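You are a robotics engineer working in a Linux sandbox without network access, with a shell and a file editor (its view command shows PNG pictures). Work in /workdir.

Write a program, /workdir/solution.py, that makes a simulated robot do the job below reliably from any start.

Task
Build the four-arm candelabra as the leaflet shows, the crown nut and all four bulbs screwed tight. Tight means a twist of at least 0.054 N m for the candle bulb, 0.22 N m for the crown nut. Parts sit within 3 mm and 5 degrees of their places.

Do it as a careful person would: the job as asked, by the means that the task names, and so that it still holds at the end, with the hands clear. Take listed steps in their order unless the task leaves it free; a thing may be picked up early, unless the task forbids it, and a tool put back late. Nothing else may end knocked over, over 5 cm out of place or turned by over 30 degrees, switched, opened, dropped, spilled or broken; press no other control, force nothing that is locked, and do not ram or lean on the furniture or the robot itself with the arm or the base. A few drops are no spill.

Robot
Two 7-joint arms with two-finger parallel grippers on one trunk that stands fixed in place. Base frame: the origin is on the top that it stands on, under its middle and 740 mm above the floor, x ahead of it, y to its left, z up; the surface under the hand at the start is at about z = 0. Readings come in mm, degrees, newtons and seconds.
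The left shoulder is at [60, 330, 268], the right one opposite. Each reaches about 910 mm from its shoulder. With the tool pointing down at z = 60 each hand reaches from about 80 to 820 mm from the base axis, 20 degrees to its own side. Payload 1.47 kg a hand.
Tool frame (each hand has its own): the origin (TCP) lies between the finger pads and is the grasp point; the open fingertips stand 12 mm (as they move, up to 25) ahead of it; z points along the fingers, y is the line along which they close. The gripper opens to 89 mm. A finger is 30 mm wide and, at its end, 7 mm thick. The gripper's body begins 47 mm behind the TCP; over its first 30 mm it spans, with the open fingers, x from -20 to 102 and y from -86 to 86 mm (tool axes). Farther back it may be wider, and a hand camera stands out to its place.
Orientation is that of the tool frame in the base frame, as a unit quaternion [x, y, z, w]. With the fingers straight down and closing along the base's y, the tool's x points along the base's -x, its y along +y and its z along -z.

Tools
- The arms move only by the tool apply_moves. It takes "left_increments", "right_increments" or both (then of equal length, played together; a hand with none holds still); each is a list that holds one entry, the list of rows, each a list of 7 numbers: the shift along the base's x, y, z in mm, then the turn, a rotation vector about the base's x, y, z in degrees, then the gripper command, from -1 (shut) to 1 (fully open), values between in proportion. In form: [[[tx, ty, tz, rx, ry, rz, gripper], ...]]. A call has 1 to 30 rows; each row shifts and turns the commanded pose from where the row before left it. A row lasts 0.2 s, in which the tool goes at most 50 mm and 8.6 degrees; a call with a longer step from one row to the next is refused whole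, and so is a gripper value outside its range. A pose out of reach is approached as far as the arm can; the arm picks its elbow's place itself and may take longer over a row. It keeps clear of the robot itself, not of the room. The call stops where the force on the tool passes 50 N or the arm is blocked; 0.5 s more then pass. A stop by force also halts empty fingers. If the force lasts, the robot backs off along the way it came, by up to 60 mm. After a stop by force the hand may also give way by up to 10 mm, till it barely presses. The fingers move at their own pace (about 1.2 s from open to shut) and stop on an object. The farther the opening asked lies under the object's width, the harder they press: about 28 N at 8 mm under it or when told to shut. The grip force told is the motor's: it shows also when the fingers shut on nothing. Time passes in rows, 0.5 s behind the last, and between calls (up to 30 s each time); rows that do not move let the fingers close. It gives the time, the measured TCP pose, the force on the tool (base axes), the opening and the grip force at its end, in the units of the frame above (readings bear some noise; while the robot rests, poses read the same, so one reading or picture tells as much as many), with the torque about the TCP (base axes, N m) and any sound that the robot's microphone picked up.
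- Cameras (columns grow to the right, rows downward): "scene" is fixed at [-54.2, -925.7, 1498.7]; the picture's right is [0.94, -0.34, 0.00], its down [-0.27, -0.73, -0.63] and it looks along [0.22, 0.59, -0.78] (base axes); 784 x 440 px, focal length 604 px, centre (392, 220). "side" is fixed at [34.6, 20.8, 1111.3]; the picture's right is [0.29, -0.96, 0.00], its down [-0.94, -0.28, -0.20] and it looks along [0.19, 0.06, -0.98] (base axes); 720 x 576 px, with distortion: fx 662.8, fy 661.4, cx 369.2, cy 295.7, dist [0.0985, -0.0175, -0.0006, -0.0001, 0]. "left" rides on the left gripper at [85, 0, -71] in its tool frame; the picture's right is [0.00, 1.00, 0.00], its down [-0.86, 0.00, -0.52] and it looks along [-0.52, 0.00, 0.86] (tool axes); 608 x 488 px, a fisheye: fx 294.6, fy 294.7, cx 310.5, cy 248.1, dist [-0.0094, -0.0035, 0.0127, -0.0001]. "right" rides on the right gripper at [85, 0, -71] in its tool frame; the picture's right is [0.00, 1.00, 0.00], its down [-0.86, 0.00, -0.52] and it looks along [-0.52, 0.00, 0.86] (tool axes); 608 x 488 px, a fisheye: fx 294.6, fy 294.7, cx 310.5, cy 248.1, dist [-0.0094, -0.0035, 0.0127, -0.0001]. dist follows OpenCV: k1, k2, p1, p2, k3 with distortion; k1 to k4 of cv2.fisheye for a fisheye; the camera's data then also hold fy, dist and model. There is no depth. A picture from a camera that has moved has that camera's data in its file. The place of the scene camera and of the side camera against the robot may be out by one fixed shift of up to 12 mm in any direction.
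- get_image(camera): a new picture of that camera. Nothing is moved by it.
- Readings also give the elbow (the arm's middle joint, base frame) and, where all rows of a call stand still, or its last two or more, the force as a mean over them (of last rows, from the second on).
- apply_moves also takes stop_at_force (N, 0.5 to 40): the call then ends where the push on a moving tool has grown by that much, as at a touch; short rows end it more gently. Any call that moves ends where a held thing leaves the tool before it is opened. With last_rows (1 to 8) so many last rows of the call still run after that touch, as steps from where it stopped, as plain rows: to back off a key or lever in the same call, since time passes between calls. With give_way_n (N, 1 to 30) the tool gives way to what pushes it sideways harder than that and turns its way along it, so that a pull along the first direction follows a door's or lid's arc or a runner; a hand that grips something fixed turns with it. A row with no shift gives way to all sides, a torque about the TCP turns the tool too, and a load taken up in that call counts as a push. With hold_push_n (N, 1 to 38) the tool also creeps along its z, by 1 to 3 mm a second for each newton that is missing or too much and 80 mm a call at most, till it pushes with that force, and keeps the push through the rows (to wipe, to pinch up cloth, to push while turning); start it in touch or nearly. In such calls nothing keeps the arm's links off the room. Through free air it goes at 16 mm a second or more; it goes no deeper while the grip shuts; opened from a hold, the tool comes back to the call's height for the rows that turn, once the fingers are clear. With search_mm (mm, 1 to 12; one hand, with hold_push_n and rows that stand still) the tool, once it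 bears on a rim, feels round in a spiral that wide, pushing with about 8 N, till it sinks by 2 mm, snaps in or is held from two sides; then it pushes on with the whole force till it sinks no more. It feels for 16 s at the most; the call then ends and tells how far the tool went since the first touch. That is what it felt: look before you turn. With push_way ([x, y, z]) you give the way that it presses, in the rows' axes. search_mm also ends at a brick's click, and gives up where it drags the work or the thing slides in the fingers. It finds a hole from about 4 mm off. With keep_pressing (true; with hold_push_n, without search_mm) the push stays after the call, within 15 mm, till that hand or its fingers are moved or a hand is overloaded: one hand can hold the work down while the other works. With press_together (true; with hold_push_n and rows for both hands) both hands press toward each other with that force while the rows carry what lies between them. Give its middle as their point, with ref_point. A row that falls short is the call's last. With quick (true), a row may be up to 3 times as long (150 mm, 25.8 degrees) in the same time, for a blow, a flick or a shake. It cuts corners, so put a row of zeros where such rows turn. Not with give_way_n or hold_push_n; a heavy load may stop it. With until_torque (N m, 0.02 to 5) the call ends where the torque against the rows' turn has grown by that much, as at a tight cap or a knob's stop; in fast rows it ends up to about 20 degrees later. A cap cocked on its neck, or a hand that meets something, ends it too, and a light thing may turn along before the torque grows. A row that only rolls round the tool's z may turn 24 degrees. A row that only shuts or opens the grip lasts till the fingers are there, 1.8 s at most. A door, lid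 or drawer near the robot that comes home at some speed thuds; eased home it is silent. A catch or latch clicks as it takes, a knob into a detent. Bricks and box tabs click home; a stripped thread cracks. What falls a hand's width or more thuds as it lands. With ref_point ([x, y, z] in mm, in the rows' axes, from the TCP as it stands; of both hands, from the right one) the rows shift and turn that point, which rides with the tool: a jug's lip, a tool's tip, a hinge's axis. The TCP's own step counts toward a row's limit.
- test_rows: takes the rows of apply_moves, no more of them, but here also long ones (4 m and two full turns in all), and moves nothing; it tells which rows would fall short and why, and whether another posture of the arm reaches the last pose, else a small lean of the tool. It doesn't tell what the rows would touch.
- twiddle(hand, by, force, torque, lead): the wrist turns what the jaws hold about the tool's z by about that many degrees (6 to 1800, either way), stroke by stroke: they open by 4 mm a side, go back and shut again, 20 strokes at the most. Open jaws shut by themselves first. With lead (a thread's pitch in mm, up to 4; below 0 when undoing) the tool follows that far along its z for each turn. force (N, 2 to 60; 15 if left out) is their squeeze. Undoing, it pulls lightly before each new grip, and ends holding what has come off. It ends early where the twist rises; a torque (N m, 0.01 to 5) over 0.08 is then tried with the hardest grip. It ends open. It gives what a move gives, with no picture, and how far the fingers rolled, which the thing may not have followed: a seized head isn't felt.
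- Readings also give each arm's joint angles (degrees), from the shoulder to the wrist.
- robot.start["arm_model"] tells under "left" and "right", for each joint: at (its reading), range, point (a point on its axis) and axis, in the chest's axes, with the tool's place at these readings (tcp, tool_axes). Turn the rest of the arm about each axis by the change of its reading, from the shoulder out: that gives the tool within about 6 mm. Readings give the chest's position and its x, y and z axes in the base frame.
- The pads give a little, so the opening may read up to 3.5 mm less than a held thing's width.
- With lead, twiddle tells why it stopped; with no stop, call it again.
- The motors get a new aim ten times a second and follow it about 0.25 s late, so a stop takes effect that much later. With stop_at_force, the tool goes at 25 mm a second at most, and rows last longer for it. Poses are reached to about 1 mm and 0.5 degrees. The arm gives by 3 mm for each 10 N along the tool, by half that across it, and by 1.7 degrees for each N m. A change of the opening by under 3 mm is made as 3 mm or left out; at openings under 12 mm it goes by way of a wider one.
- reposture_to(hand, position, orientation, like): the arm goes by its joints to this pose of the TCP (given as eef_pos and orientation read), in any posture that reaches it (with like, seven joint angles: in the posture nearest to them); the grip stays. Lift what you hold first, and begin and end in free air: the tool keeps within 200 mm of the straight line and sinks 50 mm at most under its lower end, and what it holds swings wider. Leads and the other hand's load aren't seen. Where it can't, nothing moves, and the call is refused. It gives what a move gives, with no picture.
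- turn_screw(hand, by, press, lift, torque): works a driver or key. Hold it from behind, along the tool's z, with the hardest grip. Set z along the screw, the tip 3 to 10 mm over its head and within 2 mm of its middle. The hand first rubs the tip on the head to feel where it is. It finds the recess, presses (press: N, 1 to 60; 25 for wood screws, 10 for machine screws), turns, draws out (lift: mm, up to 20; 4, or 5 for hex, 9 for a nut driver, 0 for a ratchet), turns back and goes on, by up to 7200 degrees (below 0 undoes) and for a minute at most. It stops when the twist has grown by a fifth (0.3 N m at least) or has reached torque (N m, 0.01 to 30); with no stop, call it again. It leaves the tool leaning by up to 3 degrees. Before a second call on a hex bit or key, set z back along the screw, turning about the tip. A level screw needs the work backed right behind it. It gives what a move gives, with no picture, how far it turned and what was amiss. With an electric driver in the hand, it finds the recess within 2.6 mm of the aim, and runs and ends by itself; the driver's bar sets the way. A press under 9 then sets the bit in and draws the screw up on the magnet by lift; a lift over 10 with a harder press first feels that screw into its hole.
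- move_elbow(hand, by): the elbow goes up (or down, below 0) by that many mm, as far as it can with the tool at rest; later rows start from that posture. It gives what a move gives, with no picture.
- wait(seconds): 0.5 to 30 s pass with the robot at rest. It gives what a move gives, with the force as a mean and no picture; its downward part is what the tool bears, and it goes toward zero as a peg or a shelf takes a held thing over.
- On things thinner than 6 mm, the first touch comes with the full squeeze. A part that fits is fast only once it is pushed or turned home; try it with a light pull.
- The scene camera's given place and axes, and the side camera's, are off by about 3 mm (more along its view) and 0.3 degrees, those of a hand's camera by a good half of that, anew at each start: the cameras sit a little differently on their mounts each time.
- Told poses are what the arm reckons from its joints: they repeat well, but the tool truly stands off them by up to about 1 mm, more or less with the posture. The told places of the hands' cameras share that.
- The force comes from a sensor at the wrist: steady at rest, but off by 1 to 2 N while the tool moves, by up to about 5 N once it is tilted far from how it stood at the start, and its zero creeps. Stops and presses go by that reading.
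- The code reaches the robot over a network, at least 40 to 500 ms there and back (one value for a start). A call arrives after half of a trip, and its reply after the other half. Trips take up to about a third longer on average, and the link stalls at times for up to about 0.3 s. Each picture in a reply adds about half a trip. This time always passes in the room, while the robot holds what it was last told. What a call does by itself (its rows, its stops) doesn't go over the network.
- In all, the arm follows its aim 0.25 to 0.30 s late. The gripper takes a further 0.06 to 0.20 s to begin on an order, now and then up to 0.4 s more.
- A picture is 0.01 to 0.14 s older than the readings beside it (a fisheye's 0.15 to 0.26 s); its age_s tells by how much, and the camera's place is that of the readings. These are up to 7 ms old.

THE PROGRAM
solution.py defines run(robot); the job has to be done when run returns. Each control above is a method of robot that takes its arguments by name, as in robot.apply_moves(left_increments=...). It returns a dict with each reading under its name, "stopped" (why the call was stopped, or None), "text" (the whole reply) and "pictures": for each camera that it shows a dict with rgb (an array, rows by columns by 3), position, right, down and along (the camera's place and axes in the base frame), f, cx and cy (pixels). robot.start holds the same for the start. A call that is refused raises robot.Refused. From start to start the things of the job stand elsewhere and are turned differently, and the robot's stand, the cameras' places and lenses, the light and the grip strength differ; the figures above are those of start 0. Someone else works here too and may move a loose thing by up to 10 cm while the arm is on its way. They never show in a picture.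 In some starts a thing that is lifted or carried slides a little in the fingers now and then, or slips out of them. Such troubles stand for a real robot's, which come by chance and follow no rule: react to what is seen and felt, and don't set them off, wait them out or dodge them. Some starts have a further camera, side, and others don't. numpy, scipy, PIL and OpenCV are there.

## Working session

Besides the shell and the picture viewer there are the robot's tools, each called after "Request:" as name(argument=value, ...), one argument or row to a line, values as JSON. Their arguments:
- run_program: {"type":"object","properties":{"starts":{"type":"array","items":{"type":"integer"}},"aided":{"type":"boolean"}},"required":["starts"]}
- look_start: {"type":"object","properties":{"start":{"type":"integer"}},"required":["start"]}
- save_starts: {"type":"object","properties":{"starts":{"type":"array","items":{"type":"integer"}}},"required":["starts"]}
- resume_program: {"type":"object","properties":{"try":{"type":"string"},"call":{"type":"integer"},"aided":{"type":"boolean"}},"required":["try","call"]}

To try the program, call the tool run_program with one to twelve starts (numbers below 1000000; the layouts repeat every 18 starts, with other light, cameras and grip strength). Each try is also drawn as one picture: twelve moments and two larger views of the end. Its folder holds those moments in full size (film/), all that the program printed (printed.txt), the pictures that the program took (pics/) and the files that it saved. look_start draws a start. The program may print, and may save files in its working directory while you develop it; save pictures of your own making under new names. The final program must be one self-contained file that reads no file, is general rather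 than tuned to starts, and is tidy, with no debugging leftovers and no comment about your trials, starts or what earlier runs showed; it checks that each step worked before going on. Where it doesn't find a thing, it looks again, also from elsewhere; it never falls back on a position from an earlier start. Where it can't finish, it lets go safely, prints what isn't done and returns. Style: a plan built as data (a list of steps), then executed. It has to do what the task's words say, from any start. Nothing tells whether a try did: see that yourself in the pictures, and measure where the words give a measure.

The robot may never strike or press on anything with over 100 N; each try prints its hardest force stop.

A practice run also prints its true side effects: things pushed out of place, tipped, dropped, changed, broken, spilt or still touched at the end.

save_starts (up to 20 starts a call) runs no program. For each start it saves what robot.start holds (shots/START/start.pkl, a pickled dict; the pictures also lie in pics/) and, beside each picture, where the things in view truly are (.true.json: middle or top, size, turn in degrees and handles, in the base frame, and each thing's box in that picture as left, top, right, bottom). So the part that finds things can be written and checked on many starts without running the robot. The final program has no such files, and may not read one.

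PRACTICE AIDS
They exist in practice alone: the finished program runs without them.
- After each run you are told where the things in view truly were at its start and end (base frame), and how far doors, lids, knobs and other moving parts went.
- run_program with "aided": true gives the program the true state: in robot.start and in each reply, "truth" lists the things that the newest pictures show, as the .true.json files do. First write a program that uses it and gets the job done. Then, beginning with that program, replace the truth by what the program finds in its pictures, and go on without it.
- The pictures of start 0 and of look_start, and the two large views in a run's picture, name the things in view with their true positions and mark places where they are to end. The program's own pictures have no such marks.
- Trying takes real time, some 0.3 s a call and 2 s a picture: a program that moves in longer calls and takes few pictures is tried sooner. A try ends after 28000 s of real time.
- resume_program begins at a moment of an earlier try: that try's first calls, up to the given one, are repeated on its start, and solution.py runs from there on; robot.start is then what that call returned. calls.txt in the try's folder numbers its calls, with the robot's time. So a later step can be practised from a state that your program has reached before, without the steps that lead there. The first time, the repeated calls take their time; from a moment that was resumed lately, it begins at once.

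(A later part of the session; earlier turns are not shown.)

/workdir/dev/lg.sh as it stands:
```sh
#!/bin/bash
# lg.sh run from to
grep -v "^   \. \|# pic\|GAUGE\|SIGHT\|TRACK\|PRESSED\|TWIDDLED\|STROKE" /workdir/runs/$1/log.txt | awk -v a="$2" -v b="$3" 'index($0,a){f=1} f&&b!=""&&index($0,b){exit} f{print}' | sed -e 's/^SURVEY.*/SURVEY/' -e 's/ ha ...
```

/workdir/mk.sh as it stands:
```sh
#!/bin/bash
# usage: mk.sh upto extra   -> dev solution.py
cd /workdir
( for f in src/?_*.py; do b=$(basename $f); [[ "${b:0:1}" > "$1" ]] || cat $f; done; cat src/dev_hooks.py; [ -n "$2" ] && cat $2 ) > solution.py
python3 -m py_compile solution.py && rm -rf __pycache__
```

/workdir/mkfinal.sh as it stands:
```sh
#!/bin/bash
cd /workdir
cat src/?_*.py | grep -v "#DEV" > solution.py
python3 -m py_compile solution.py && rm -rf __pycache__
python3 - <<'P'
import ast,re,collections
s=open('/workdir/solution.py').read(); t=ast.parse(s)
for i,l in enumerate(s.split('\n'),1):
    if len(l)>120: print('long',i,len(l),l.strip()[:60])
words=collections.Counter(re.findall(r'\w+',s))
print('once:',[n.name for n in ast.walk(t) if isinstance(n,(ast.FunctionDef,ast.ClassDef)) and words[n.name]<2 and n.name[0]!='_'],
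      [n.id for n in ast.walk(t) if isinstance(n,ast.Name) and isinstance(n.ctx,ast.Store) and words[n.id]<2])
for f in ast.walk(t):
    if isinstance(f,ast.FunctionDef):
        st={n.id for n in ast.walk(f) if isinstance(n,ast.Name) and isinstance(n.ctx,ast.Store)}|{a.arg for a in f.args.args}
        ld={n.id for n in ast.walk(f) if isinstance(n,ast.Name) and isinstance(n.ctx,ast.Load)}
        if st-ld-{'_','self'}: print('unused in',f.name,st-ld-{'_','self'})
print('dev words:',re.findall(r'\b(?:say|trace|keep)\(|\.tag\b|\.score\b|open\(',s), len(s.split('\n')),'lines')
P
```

Request:
run_program(
  starts=[18002,18004,14,17],
)

```text
start 18002: the program ran to its end; ended at 1806 s after 1187 calls; force stops 0; side effects: none; picture: runs/043_start18002/film.png
truly, at the start (base frame, mm): candelabra stand middle [313.0, 23.0, 55.0], turned -74.0 degrees; candelabra arm middle [405.0, 363.0, 54.0], turned -178.0 degrees; enamel drip cup middle [164.0, 290.0, 7.0], turned -73.0 degrees; candle sleeve middle [360.0, -142.0, 19.0], turned -84.0 degrees; candelabra arm middle [408.0, 303.0, 54.0], turned -178.0 degrees; enamel drip cup middle [127.0, 205.0, 7.0], turned -118.0 degrees; candle sleeve middle [322.0, -260.0, 19.0], turned -73.0 degrees; candelabra arm middle [410.0, 244.0, 54.0], turned -178.0 degrees; enamel drip cup middle [281.0, 253.0, 7.0], turned -81.0 degrees; candle sleeve middle [343.0, -189.0, 19.0], turned -97.0 degrees; candelabra arm middle [413.0, 184.0, 54.0], turned -178.0 degrees; enamel drip cup middle [234.0, 182.0, 7.0], turned -86.0 degrees; candle sleeve middle [304.0, -410.0, 19.0], turned -94.0 degrees; candle bulb middle [467.0, -127.0, 51.0], turned 86.0 degrees; candle bulb middle [463.0, -187.0, 51.0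], turned 86.0 degrees; candle bulb middle [458.0, -247.0, 51.0], turned 86.0 degrees
truly, at the end (base frame, mm): candelabra stand middle [313.0, 23.0, 55.0], turned -74.0 degrees; candelabra arm middle [405.0, 363.0, 54.0], turned -178.0 degrees; enamel drip cup middle [164.0, 290.0, 7.0], turned -73.0 degrees; candle sleeve middle [360.0, -142.0, 19.0], turned -84.0 degrees; candelabra arm middle [408.0, 303.0, 54.0], turned -178.0 degrees; enamel drip cup middle [127.0, 205.0, 7.0], turned -118.0 degrees; candle sleeve middle [322.0, -260.0, 19.0], turned -73.0 degrees; candelabra arm middle [410.0, 244.0, 54.0], turned -178.0 degrees; enamel drip cup middle [281.0, 253.0, 7.0], turned -81.0 degrees; candle sleeve middle [343.0, -189.0, 19.0], turned -97.0 degrees; candelabra arm middle [413.0, 184.0, 54.0], turned -178.0 degrees; enamel drip cup middle [234.0, 182.0, 7.0], turned -86.0 degrees; candle sleeve middle [304.0, -410.0, 19.0], turned -94.0 degrees; candle bulb middle [467.0, -127.0, 51.0], turned 86.0 degrees; candle bulb middle [463.0, -187.0, 51.0], turned 86.0 degrees; candle bulb middle [458.0, -247.0, 51.0], turned 86.0 degrees
seat right [226 150   0] stroke 57 of 288 fallback True 20
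{'seat': 10, 'reach': 36}

start 18004: the program ran to its end; ended at 1557 s after 1222 calls; force stops 0; side effects: none; picture: runs/043_start18004/film.png
truly, at the start (base frame, mm): candelabra stand middle [259.0, 12.0, 55.0], turned -21.0 degrees; candelabra arm middle [355.0, 397.0, 54.0], turned 172.0 degrees; enamel drip cup middle [114.0, 485.0, 7.0], turned -118.0 degrees; candle sleeve middle [220.0, -131.0, 19.0], turned -121.0 degrees; candelabra arm middle [347.0, 337.0, 54.0], turned 172.0 degrees; enamel drip cup middle [161.0, 361.0, 7.0], turned -85.0 degrees; candle sleeve middle [269.0, -150.0, 19.0], turned -90.0 degrees; candelabra arm middle [339.0, 278.0, 54.0], turned 172.0 degrees; enamel drip cup middle [129.0, 221.0, 7.0], turned -92.0 degrees; candle sleeve middle [151.0, -230.0, 19.0], turned -58.0 degrees; candelabra arm middle [330.0, 218.0, 54.0], turned 172.0 degrees; enamel drip cup middle [210.0, 199.0, 7.0], turned -83.0 degrees; candle sleeve middle [320.0, -300.0, 19.0], turned -115.0 degrees; candle bulb middle [410.0, -124.0, 51.0], turned 94.0 degrees; candle bulb middle [414.0, -184.0, 51.0], turned 94.0 degrees; candle bulb middle [418.0, -244.0, 51.0], turned 94.0 degrees
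truly, at the end (base frame, mm): candelabra stand middle [259.0, 12.0, 55.0], turned -21.0 degrees; candelabra arm middle [355.0, 397.0, 54.0], turned 172.0 degrees; enamel drip cup middle [114.0, 485.0, 7.0], turned -118.0 degrees; candle sleeve middle [220.0, -131.0, 19.0], turned -121.0 degrees; candelabra arm middle [347.0, 337.0, 54.0], turned 172.0 degrees; enamel drip cup middle [161.0, 361.0, 7.0], turned -85.0 degrees; candle sleeve middle [269.0, -150.0, 19.0], turned -90.0 degrees; candelabra arm middle [339.0, 278.0, 54.0], turned 172.0 degrees; enamel drip cup middle [129.0, 221.0, 7.0], turned -92.0 degrees; candle sleeve middle [151.0, -230.0, 19.0], turned -58.0 degrees; candelabra arm middle [330.0, 218.0, 54.0], turned 172.0 degrees; enamel drip cup middle [210.0, 199.0, 7.0], turned -83.0 degrees; candle sleeve middle [320.0, -300.0, 19.0], turned -115.0 degrees; candle bulb middle [410.0, -124.0, 51.0], turned 94.0 degrees; candle bulb middle [414.0, -184.0, 51.0], turned 94.0 degrees; candle bulb middle [418.0, -244.0, 51.0], turned 94.0 degrees
seat right [226 150   0] stroke 56 of 288 fallback True 20
seat right [205 135   0] stroke 65 of 291 fallback True 20
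no reach drip cup [  80. -340.    0.] 596
no reach sleeve [ 80. 320.   0.] 596
{'seat': 13, 'reach': 34, 'noreach': 2}

start 14: the program ran to its end; ended at 1358 s after 1127 calls; force stops 0; side effects: none; picture: runs/043_start14/film.png
truly, at the start (base frame, mm): candelabra stand middle [379.0, 181.0, 55.0], turned -115.0 degrees; candelabra arm middle [712.0, 446.0, 54.0], turned 132.0 degrees; enamel drip cup middle [502.0, 594.0, 7.0], turned -170.0 degrees; candle sleeve middle [242.0, 96.0, 19.0], turned -169.0 degrees; candelabra arm middle [667.0, 406.0, 54.0], turned 132.0 degrees; enamel drip cup middle [440.0, 478.0, 7.0], turned -139.0 degrees; candle sleeve middle [187.0, 11.0, 19.0], turned -135.0 degrees; candelabra arm middle [623.0, 366.0, 54.0], turned 132.0 degrees; enamel drip cup middle [376.0, 439.0, 7.0], turned -150.0 degrees; candle sleeve middle [103.0, 53.0, 19.0], turned -127.0 degrees; candelabra arm middle [578.0, 326.0, 54.0], turned 132.0 degrees; enamel drip cup middle [428.0, 336.0, 7.0], turned -153.0 degrees; candle sleeve middle [78.0, -83.0, 19.0], turned -125.0 degrees; candle bulb middle [311.0, 8.0, 51.0], turned 61.0 degrees; candle bulb middle [282.0, -44.0, 51.0], turned 61.0 degrees; candle bulb middle [253.0, -97.0, 51.0], turned 61.0 degrees
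truly, at the end (base frame, mm): candelabra stand middle [379.0, 181.0, 55.0], turned -115.0 degrees; candelabra arm middle [712.0, 446.0, 54.0], turned 132.0 degrees; enamel drip cup middle [502.0, 594.0, 7.0], turned -170.0 degrees; candle sleeve middle [242.0, 96.0, 19.0], turned -169.0 degrees; candelabra arm middle [667.0, 406.0, 54.0], turned 132.0 degrees; enamel drip cup middle [440.0, 478.0, 7.0], turned -139.0 degrees; candle sleeve middle [187.0, 11.0, 19.0], turned -135.0 degrees; candelabra arm middle [623.0, 366.0, 54.0], turned 132.0 degrees; enamel drip cup middle [376.0, 439.0, 7.0], turned -150.0 degrees; candle sleeve middle [103.0, 53.0, 19.0], turned -127.0 degrees; candelabra arm middle [578.0, 326.0, 54.0], turned 132.0 degrees; enamel drip cup middle [428.0, 336.0, 7.0], turned -153.0 degrees; candle sleeve middle [78.0, -83.0, 19.0], turned -125.0 degrees; candle bulb middle [311.0, 8.0, 51.0], turned 61.0 degrees; candle bulb middle [282.0, -44.0, 51.0], turned 61.0 degrees; candle bulb middle [253.0, -97.0, 51.0], turned 61.0 degrees
seat right [226 150   0] stroke 57 of 288 fallback True 20
seat right [205 135   0] stroke 55 of 281 fallback True 20
no reach bulb [ 200. -520.    0.] 39
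no reach bulb [ 180. -380.    0.] 152
no reach drip cup [ 160. -420.    0.] 138
no reach drip cup [ 200. -520.    0.] 39
no reach drip cup [ 420. -200.    0.] 107
{'seat': 12, 'reach': 31, 'noreach': 5}

start 17: the program ran to its end; ended at 1809 s after 1317 calls; force stops 0; side effects: none; picture: runs/043_start17/film.png
truly, at the start (base frame, mm): candelabra stand middle [315.0, 22.0, 55.0], turned -76.0 degrees; candelabra arm middle [412.0, 369.0, 54.0], turned -175.0 degrees; enamel drip cup middle [162.0, 409.0, 7.0], turned -53.0 degrees; candle sleeve middle [319.0, -100.0, 19.0], turned -60.0 degrees; candelabra arm middle [416.0, 309.0, 54.0], turned -175.0 degrees; enamel drip cup middle [146.0, 209.0, 7.0], turned -62.0 degrees; candle sleeve middle [273.0, -299.0, 19.0], turned -92.0 degrees; candelabra arm middle [421.0, 250.0, 54.0], turned -175.0 degrees; enamel drip cup middle [257.0, 256.0, 7.0], turned -85.0 degrees; candle sleeve middle [220.0, -325.0, 19.0], turned -87.0 degrees; candelabra arm middle [426.0, 190.0, 54.0], turned -175.0 degrees; enamel drip cup middle [247.0, 170.0, 7.0], turned -108.0 degrees; candle sleeve middle [327.0, -300.0, 19.0], turned -84.0 degrees; candle bulb middle [442.0, -156.0, 51.0], turned 77.0 degrees; candle bulb middle [428.0, -215.0, 51.0], turned 77.0 degrees; candle bulb middle [415.0, -273.0, 51.0], turned 77.0 degrees
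truly, at the end (base frame, mm): candelabra stand middle [315.0, 22.0, 55.0], turned -76.0 degrees; candelabra arm middle [412.0, 369.0, 54.0], turned -175.0 degrees; enamel drip cup middle [162.0, 409.0, 7.0], turned -53.0 degrees; candle sleeve middle [319.0, -100.0, 19.0], turned -60.0 degrees; candelabra arm middle [416.0, 309.0, 54.0], turned -175.0 degrees; enamel drip cup middle [146.0, 209.0, 7.0], turned -62.0 degrees; candle sleeve middle [273.0, -299.0, 19.0], turned -92.0 degrees; candelabra arm middle [421.0, 250.0, 54.0], turned -175.0 degrees; enamel drip cup middle [257.0, 256.0, 7.0], turned -85.0 degrees; candle sleeve middle [220.0, -325.0, 19.0], turned -87.0 degrees; candelabra arm middle [426.0, 190.0, 54.0], turned -175.0 degrees; enamel drip cup middle [247.0, 170.0, 7.0], turned -108.0 degrees; candle sleeve middle [327.0, -300.0, 19.0], turned -84.0 degrees; candle bulb middle [442.0, -156.0, 51.0], turned 77.0 degrees; candle bulb middle [428.0, -215.0, 51.0], turned 77.0 degrees; candle bulb middle [415.0, -273.0, 51.0], turned 77.0 degrees
seat right [226 150   0] stroke 56 of 288 fallback True 20
seat right [205 135   0] stroke 61 of 287 fallback True 20
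no reach arm [  80. -340.    0.] 650
{'seat': 13, 'reach': 35, 'noreach': 1}
```

```bash
cd /workdir; ./mkfinal.sh; grep -c RETRACE runs/043*/log.txt; grep -h RETRACE runs/043*/log.txt | head -20; echo; for f in runs/042*/log.txt; do grep -h FIRMED $f | awk '{printf "%s ", $2}'; done; echo; grep -h "FIRMED" runs/042*/log.txt | grep -v "torque" | head; ls runs/042_start21602/pics | tail -3; cat dev/dv2.py | head -40
```

```text
once: ['run'] []
dev words: [] 1803 lines
runs/043_start14/log.txt:5
runs/043_start17/log.txt:0
runs/043_start18002/log.txt:0
runs/043_start18004/log.txt:2
RETRACE right [ 253.9 -388.8  113.9 -302.7    0.    45. ]
RETRACE right [ 284.8 -398.2  329.9 -302.7    0.    45. ]
RETRACE right [ 338.6 -352.4  329.9 -253.4    0.    30. ]
RETRACE right [ 306.9 -353.   107.7 -271.6   -0.    45. ]
RETRACE right [ 218.7 -323.8  128.3 -316.9    0.    25. ]
RETRACE right [ 603.4 -371.9   91.7  -98.4   -0.    55. ]
RETRACE right [ 591.4 -546.9  129.3  -80.8    0.   -25. ]

-5.91 -2.11 -1.98 -7.31 -2.68 -6.6 -8.5 -6.6 -5.93 -3.95 -2.84 -3.77 -6.48 -5.75 -9.0 -5.5 -8.0 -7.4 -6.14 -3.64 -4.4 -3.83 -4.93 -0.3 -1.74 -5.14 -9.12 -6.62 -7.99 -4.62 -4.97 -3.49 -5.44 -7.04 -2.09 -7.11 -7.43 -5.8 -2.68 -2.39 -7.38 -6.08 -8.77 -6.99 -5.25 -5.78 -7.71 -5.98 
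987_left.png
994_left.json
994_left.png
import sys,glob,json,pickle,time
sys.path.insert(0,'/workdir/dev')
def load_src(upto='z'):
    return '\n'.join(open(f).read() for f in sorted(glob.glob('/workdir/src/?_*.py')) if f.split('/')[-1][0]<=upto)
def say(*a): print(*[round(float(x),2) if isinstance(x,float) else x for x in a])
def trace(*a): pass
def keep(*a): pass
import linecache
_s=load_src(); linecache.cache['SRC']=(len(_s),None,_s.splitlines(True),'SRC')
exec(compile(_s,'SRC','exec'))
np.set_printoptions(suppress=True,precision=2,linewidth=170)
from dv import loadpic,tile
MOUNT0={'right':np.array([-2.2,2.3,3.05,.2,-.24,.03]),'left':np.array([.15,.52,1.15,-.13,-.05,0])}
def pic0(run,n,opening=89.):
    f=glob.glob(f'/workdir/runs/{run:03d}_start0/pics/{n:03d}_[lr]*.png')[0]
    return View(loadpic(f),MOUNT0['left' if 'left' in f else 'right'],opening)
def shots(run):
    d=glob.glob(f'/workdir/runs/{run}')[0]
    S=pickle.load(open(d+'/shots.pkl','rb')); F=sorted([f for f in glob.glob(d+'/pics/*.png') if not f.split('/')[-1].startswith('000_')],key=lambda f:int(f.split('/')[-1].split('_')[0]))
    def get(k):
        s=S[k]; p=dict(s['picture']); p['rgb']=cv2.imread(F[k])[:,:,::-1].copy()
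        v=View(p,s['mount'],s['opening']); v.tool=Frame(s['R'],s['p']); v.side=s['side']; v.tag=k; v.file=F[k]; return v
    return get,len(S)
def rect(v,o,ex,ey,xr,yr,s=8,grid=10,gamma=1):
    X,Y=np.meshgrid(np.arange(xr[0],xr[1],1/s),np.arange(yr[1],yr[0],-1/s))
    uv=v.pixels(np.array(o,float)+X[...,None]*np.array(ex)+Y[...,None]*np.array(ey)).astype(np.float32)
    im=cv2.remap((255*(v.rgb[:,:,::-1]/255.)**gamma).astype(np.uint8),uv[...,0],uv[...,1],cv2.INTER_CUBIC)
    if grid:
        o2=im.copy()
        for x in range(int(np.ceil(xr[0]/grid))*grid,int(xr[1]),grid):
            px=int(round((x-xr[0])*s));cv2.line(o2,(px,0),(px,im.shape[0]),(0,255,0),1);cv2.putText(im,str(x),(px+2,12),0,.4,(255,255,255),1)
        for y in range(int(np.ceil(yr[0]/grid))*grid,int(yr[1]),grid):
            py=int(round((yr[1]-y)*s));cv2.line(o2,(0,py),(im.shape[1],py),(0,255,0),1);cv2.putText(im,str(y),(2,py-2),0,.4,(255,255,255),1)
        im=cv2.addWeighted(im,.75,o2,.25,0)
    return im
def side(v,o,xr,yr,s=8,grid=10,gamma=1):
    d=np.array([o[0],o[1],0.])-v.camera.p;d[2]=0;d/=np.linalg.norm(d)
    return rect(v,[o[0],o[1],0],[d[1],-d[0],0],[0,0,1],xr,yr,s,grid,gamma)
def show(ims,cols): cv2.imwrite('/workdir/v/m.png',tile(ims,cols)); print('written')
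PAL=np.array([[60,60,160],[0,200,255],[60,120,170],[200,200,0],[255,255,255],[30,30,30],[150,255,150],[90,90,90]],np.uint8)
```

```bash
cd /workdir/dev; cat > e1.py <<'E'
import sys,glob,cv2,numpy as np
ims=[]
for d in sorted(glob.glob(f'/workdir/runs/{sys.argv[1]}_start*')):
    F=sorted(glob.glob(d+'/pics/*.png'),key=lambda f:int(f.split('/')[-1].split('_')[0]))
    im=cv2.resize(cv2.imread(F[int(sys.argv[2]) if len(sys.argv)>2 else -1])[0:440,40:568],(420,350),interpolation=cv2.INTER_AREA)
    cv2.putText(im,d.split('start')[-1],(5,20),0,.7,(0,255,0),2); ims.append(im)
while len(ims)%4: ims.append(ims[0]*0)
cv2.imwrite('/workdir/v/m.png',np.vstack([np.hstack(ims[i:i+4]) for i in range(0,len(ims),4)])); print('written')
E
python3 e1.py 042
```

```text
written
```

View /workdir/v/m.png

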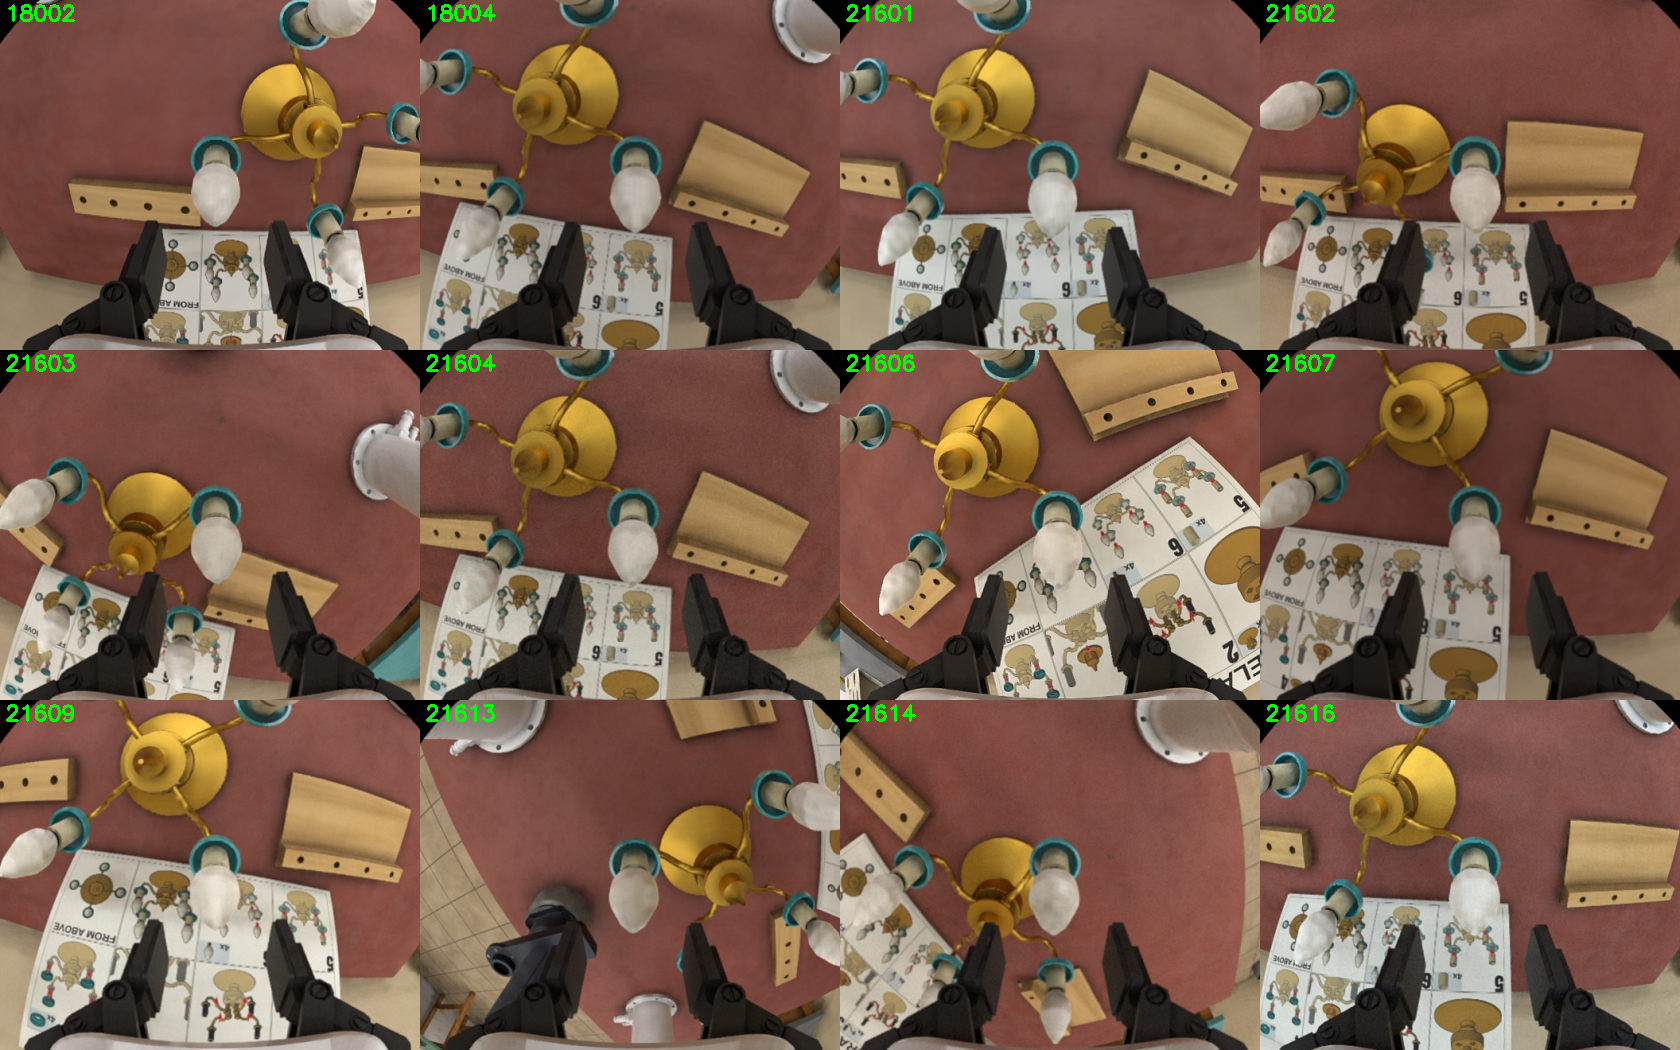

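```bash
cd /workdir; dev/lg.sh 041_start18016 "STEP set in arm 1" "STEP set on the crown" 135 | grep -v "STAYED arm 0.[0-3]\|MEASURE 0.[6-9]" | head -70
```

```text
STEP set in arm 1 0
TAKE arm left [344.1 334.7  54.5] [382.7 341.4  61.6 189.7   0.1   2.6] 
FAILED set in arm 1 the arm slipped out of the fingers
CALIBRATED right 5 0.81 [ 1.4  0.4 -2.   0.  -0.  -0.2] [290.    8.1  -0.8] -22.77
CALIBRATED left 5 0.77 [ 0.4 -0.8 -0.6 -0.1 -0.  -0.1] [290.    8.1  -1.1] -22.73
SURVEY
STEP set in arm 1 1
TAKE arm left [323.  453.5  54.6] [361.5 460.5  61.6 190.2  -0.1   2.5] 
SET arm 3 [279.  -18.2 108.8 247.4   0.8  -0. ]
   TOUCH [ 0.3 -0.3 20.4]
   STAYED arm 0.66 0.66 [ 1.1  0.4 -1.1]
STEP set in arm 2 0
TAKE arm left [354.  276.2  54.9] [392.5 283.1  61.7 190.1   0.2   2.2] 
SET arm 1 [300.8  34.9 109.   67.3  -0.4  -0.6]
   SLID 0.72 [0.1 0.  0.2] [ 0.   2.1 -0. ]
FAILED set in arm 2 the arm has moved between the fingers
SURVEY
STEP set in arm 2 1
   ASIDE 61 0.86 [-1.  -0.   0.2] [-0.   3.9  0. ]
   OWN 62 0.56 [-0.4 -0.1  0.3] [-0.   4.   0.1]
SET arm 2 [264.8  19.1 109.4 157.6  -0.1  -6.4]
   TOUCH [ 0.3 -0.2 12.5]
   STAYED arm 0.69 0.64 [ 0.2  0.1 -0.5]
STEP set in arm 3 0
FAILED set in arm 3 no arm was in reach
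   TRACES arm [65  1  0]
   LOCATE arm 0.71 [339.2 333.1  55.6] 23.43 9.6
SURVEY
STEP set in arm 3 1
TAKE arm left [333.4 394.3  54.6] [372.  401.1  61.6 190.   -0.    2.5] 
SET arm 0 [317.   -2.3 109.4 -22.9   0.1   0.8]
   TOUCH [ 0.9 -0.3 17.2]
   STAYED arm 0.71 0.68 [ 1.1  0.1 -1.2]
STEP set in arm 4 0
TAKE arm left [339.2 333.1  55.6] [376.1 338.7  81.  189.8  -2.3   8.3] 
   MEASURE 0.14 [390.4 342.2  55.4] [  34.2    6.3 -167.1]
FAILED set in arm 4 the arm is not where it was
   TRACES arm [87  2  0]
   LOCATE arm 0.81 [351.3 298.3  34.1] 89.26 10.05
SURVEY
STEP set in arm 4 1
TAKE arm left [351.3 298.3  34.1] [311.1 260.8  44.8 282.1  16.9  52.9] 
SET arm 1 [351.2 100.8 137.9 157.6   0.6 -35.2]
   TOUCH [ 1.2  0.1 19.1]
   STAYED arm 0.63 0.71 [ 0.6 -0.5 -0.9]
```

```bash
cd /workdir; dev/lg.sh 042_start21601 "STEP set on the crown" "STEP set on drip cup 1" 135 | head -30; grep "GAUGE.*crown" runs/042_start21601/log.txt; grep -h -B3 "FIRMED -0.3" runs/042*/log.txt | cut -c1-250
```

```text
STEP set on the crown nut 0
TAKE crown nut right [111.3 -99.7  23. ] [ 111.3  -99.7   30.6 -225.5    0.     0. ] 
   MEASURE 0.85 [ 111.7 -101.1    0. ] [ 0.   0.  -0.5]
   MEASURE 0.82 [ 111.5 -101.5    0. ] [ 0.   0.  -0.5]
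   SLID 0.67 [ 2.1 -0.1 -1.8] [-0.3 -9.5  0.1]
SET crown nut 0 [337.7 -12.5 124.3  -1.2  -0.3   9.3]
   SLID 0.75 [-2.   0.1  2.3] [0.2 9.1 0. ]
FAILED set on the crown nut the crown nut has moved between the fingers
SURVEY
STEP set on the crown nut 1
SET crown nut 0 [334.2 -12.3 126.8 -61.2  -0.8   1. ]
   TOUCH [-0.2  0.4 12.7]
STEP screw the crown nut tight 0
   STAYED crown nut 0.73 0.94 [ 0.3 -0.2  0.5]
   GAUGE 48 crown nut 0.48 [-0. -0.  0.] [ 0.  0. -0.]
   GAUGE 49 crown nut 0.54 [-0.2  0.1  0. ] [-0. -0.  0.]
   GAUGE 56 crown nut 0.69 [ 0. -0.  0.] [ 0.1  0.  -0. ]
   GAUGE 57 crown nut 0.69 [-0. -0. -0.] [ 0.1  0.  -0. ]
   . 1747.9 r apply [ 297.1  114.   187.5 -110.8    0.1   -0.1] F [ 0.2  0.  -1.2] Mz 0.01 w 55.2 j [ 38  10  26 113  -5  58  -4]  
   . 1749.4 r apply [ 297.4  113.9  187.7 -110.7    0.1   -0.1] F [ 0.8 -0.1 -0.7] Mz 0.04 w 34.4 j [ 38  10  26 113  -5  58  -4]  
   . 1750.5 r apply [ 297.6  113.8  187.7 -110.9    0.1   -0.1] F [ 1.2 -0.1 -1.1] Mz 0.0 w 34.4 j [ 38  10  26 113  -5  58  -4] {'until_torque': 0.12} {'stopped': 'stopped in row 3 (right hand): the torque grew by the amount asked; the commanded pos
   FIRMED -0.3 [ 0.3  0.4 58.8] 0.0 stopped in row 3 (right hand): the torque grew by the amount asked; the commanded pose is now the measured one
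```

```bash
cd /workdir; cp -r src dev/src_bak_043; ./mk.sh z; python3 -c "
import random; random.seed(5)
s=[18*random.randrange(2000,55000)+k for k in range(18)]+[18*random.randrange(2000,55000)+k for k in range(18)]; random.shuffle(s); print(s[:12],s[12:24],s[24:],sep='\n')"
```

```text
[458931, 805165, 221037, 801571, 939289, 951365, 156280, 337321, 97178, 677433, 911036, 169558]
[326863, 224277, 976355, 329790, 589320, 713039, 485156, 474587, 51469, 585280, 70209, 898532]
[850487, 365699, 330126, 908808, 250788, 291663, 770796, 495410, 934810, 517474, 661256, 974038]
```

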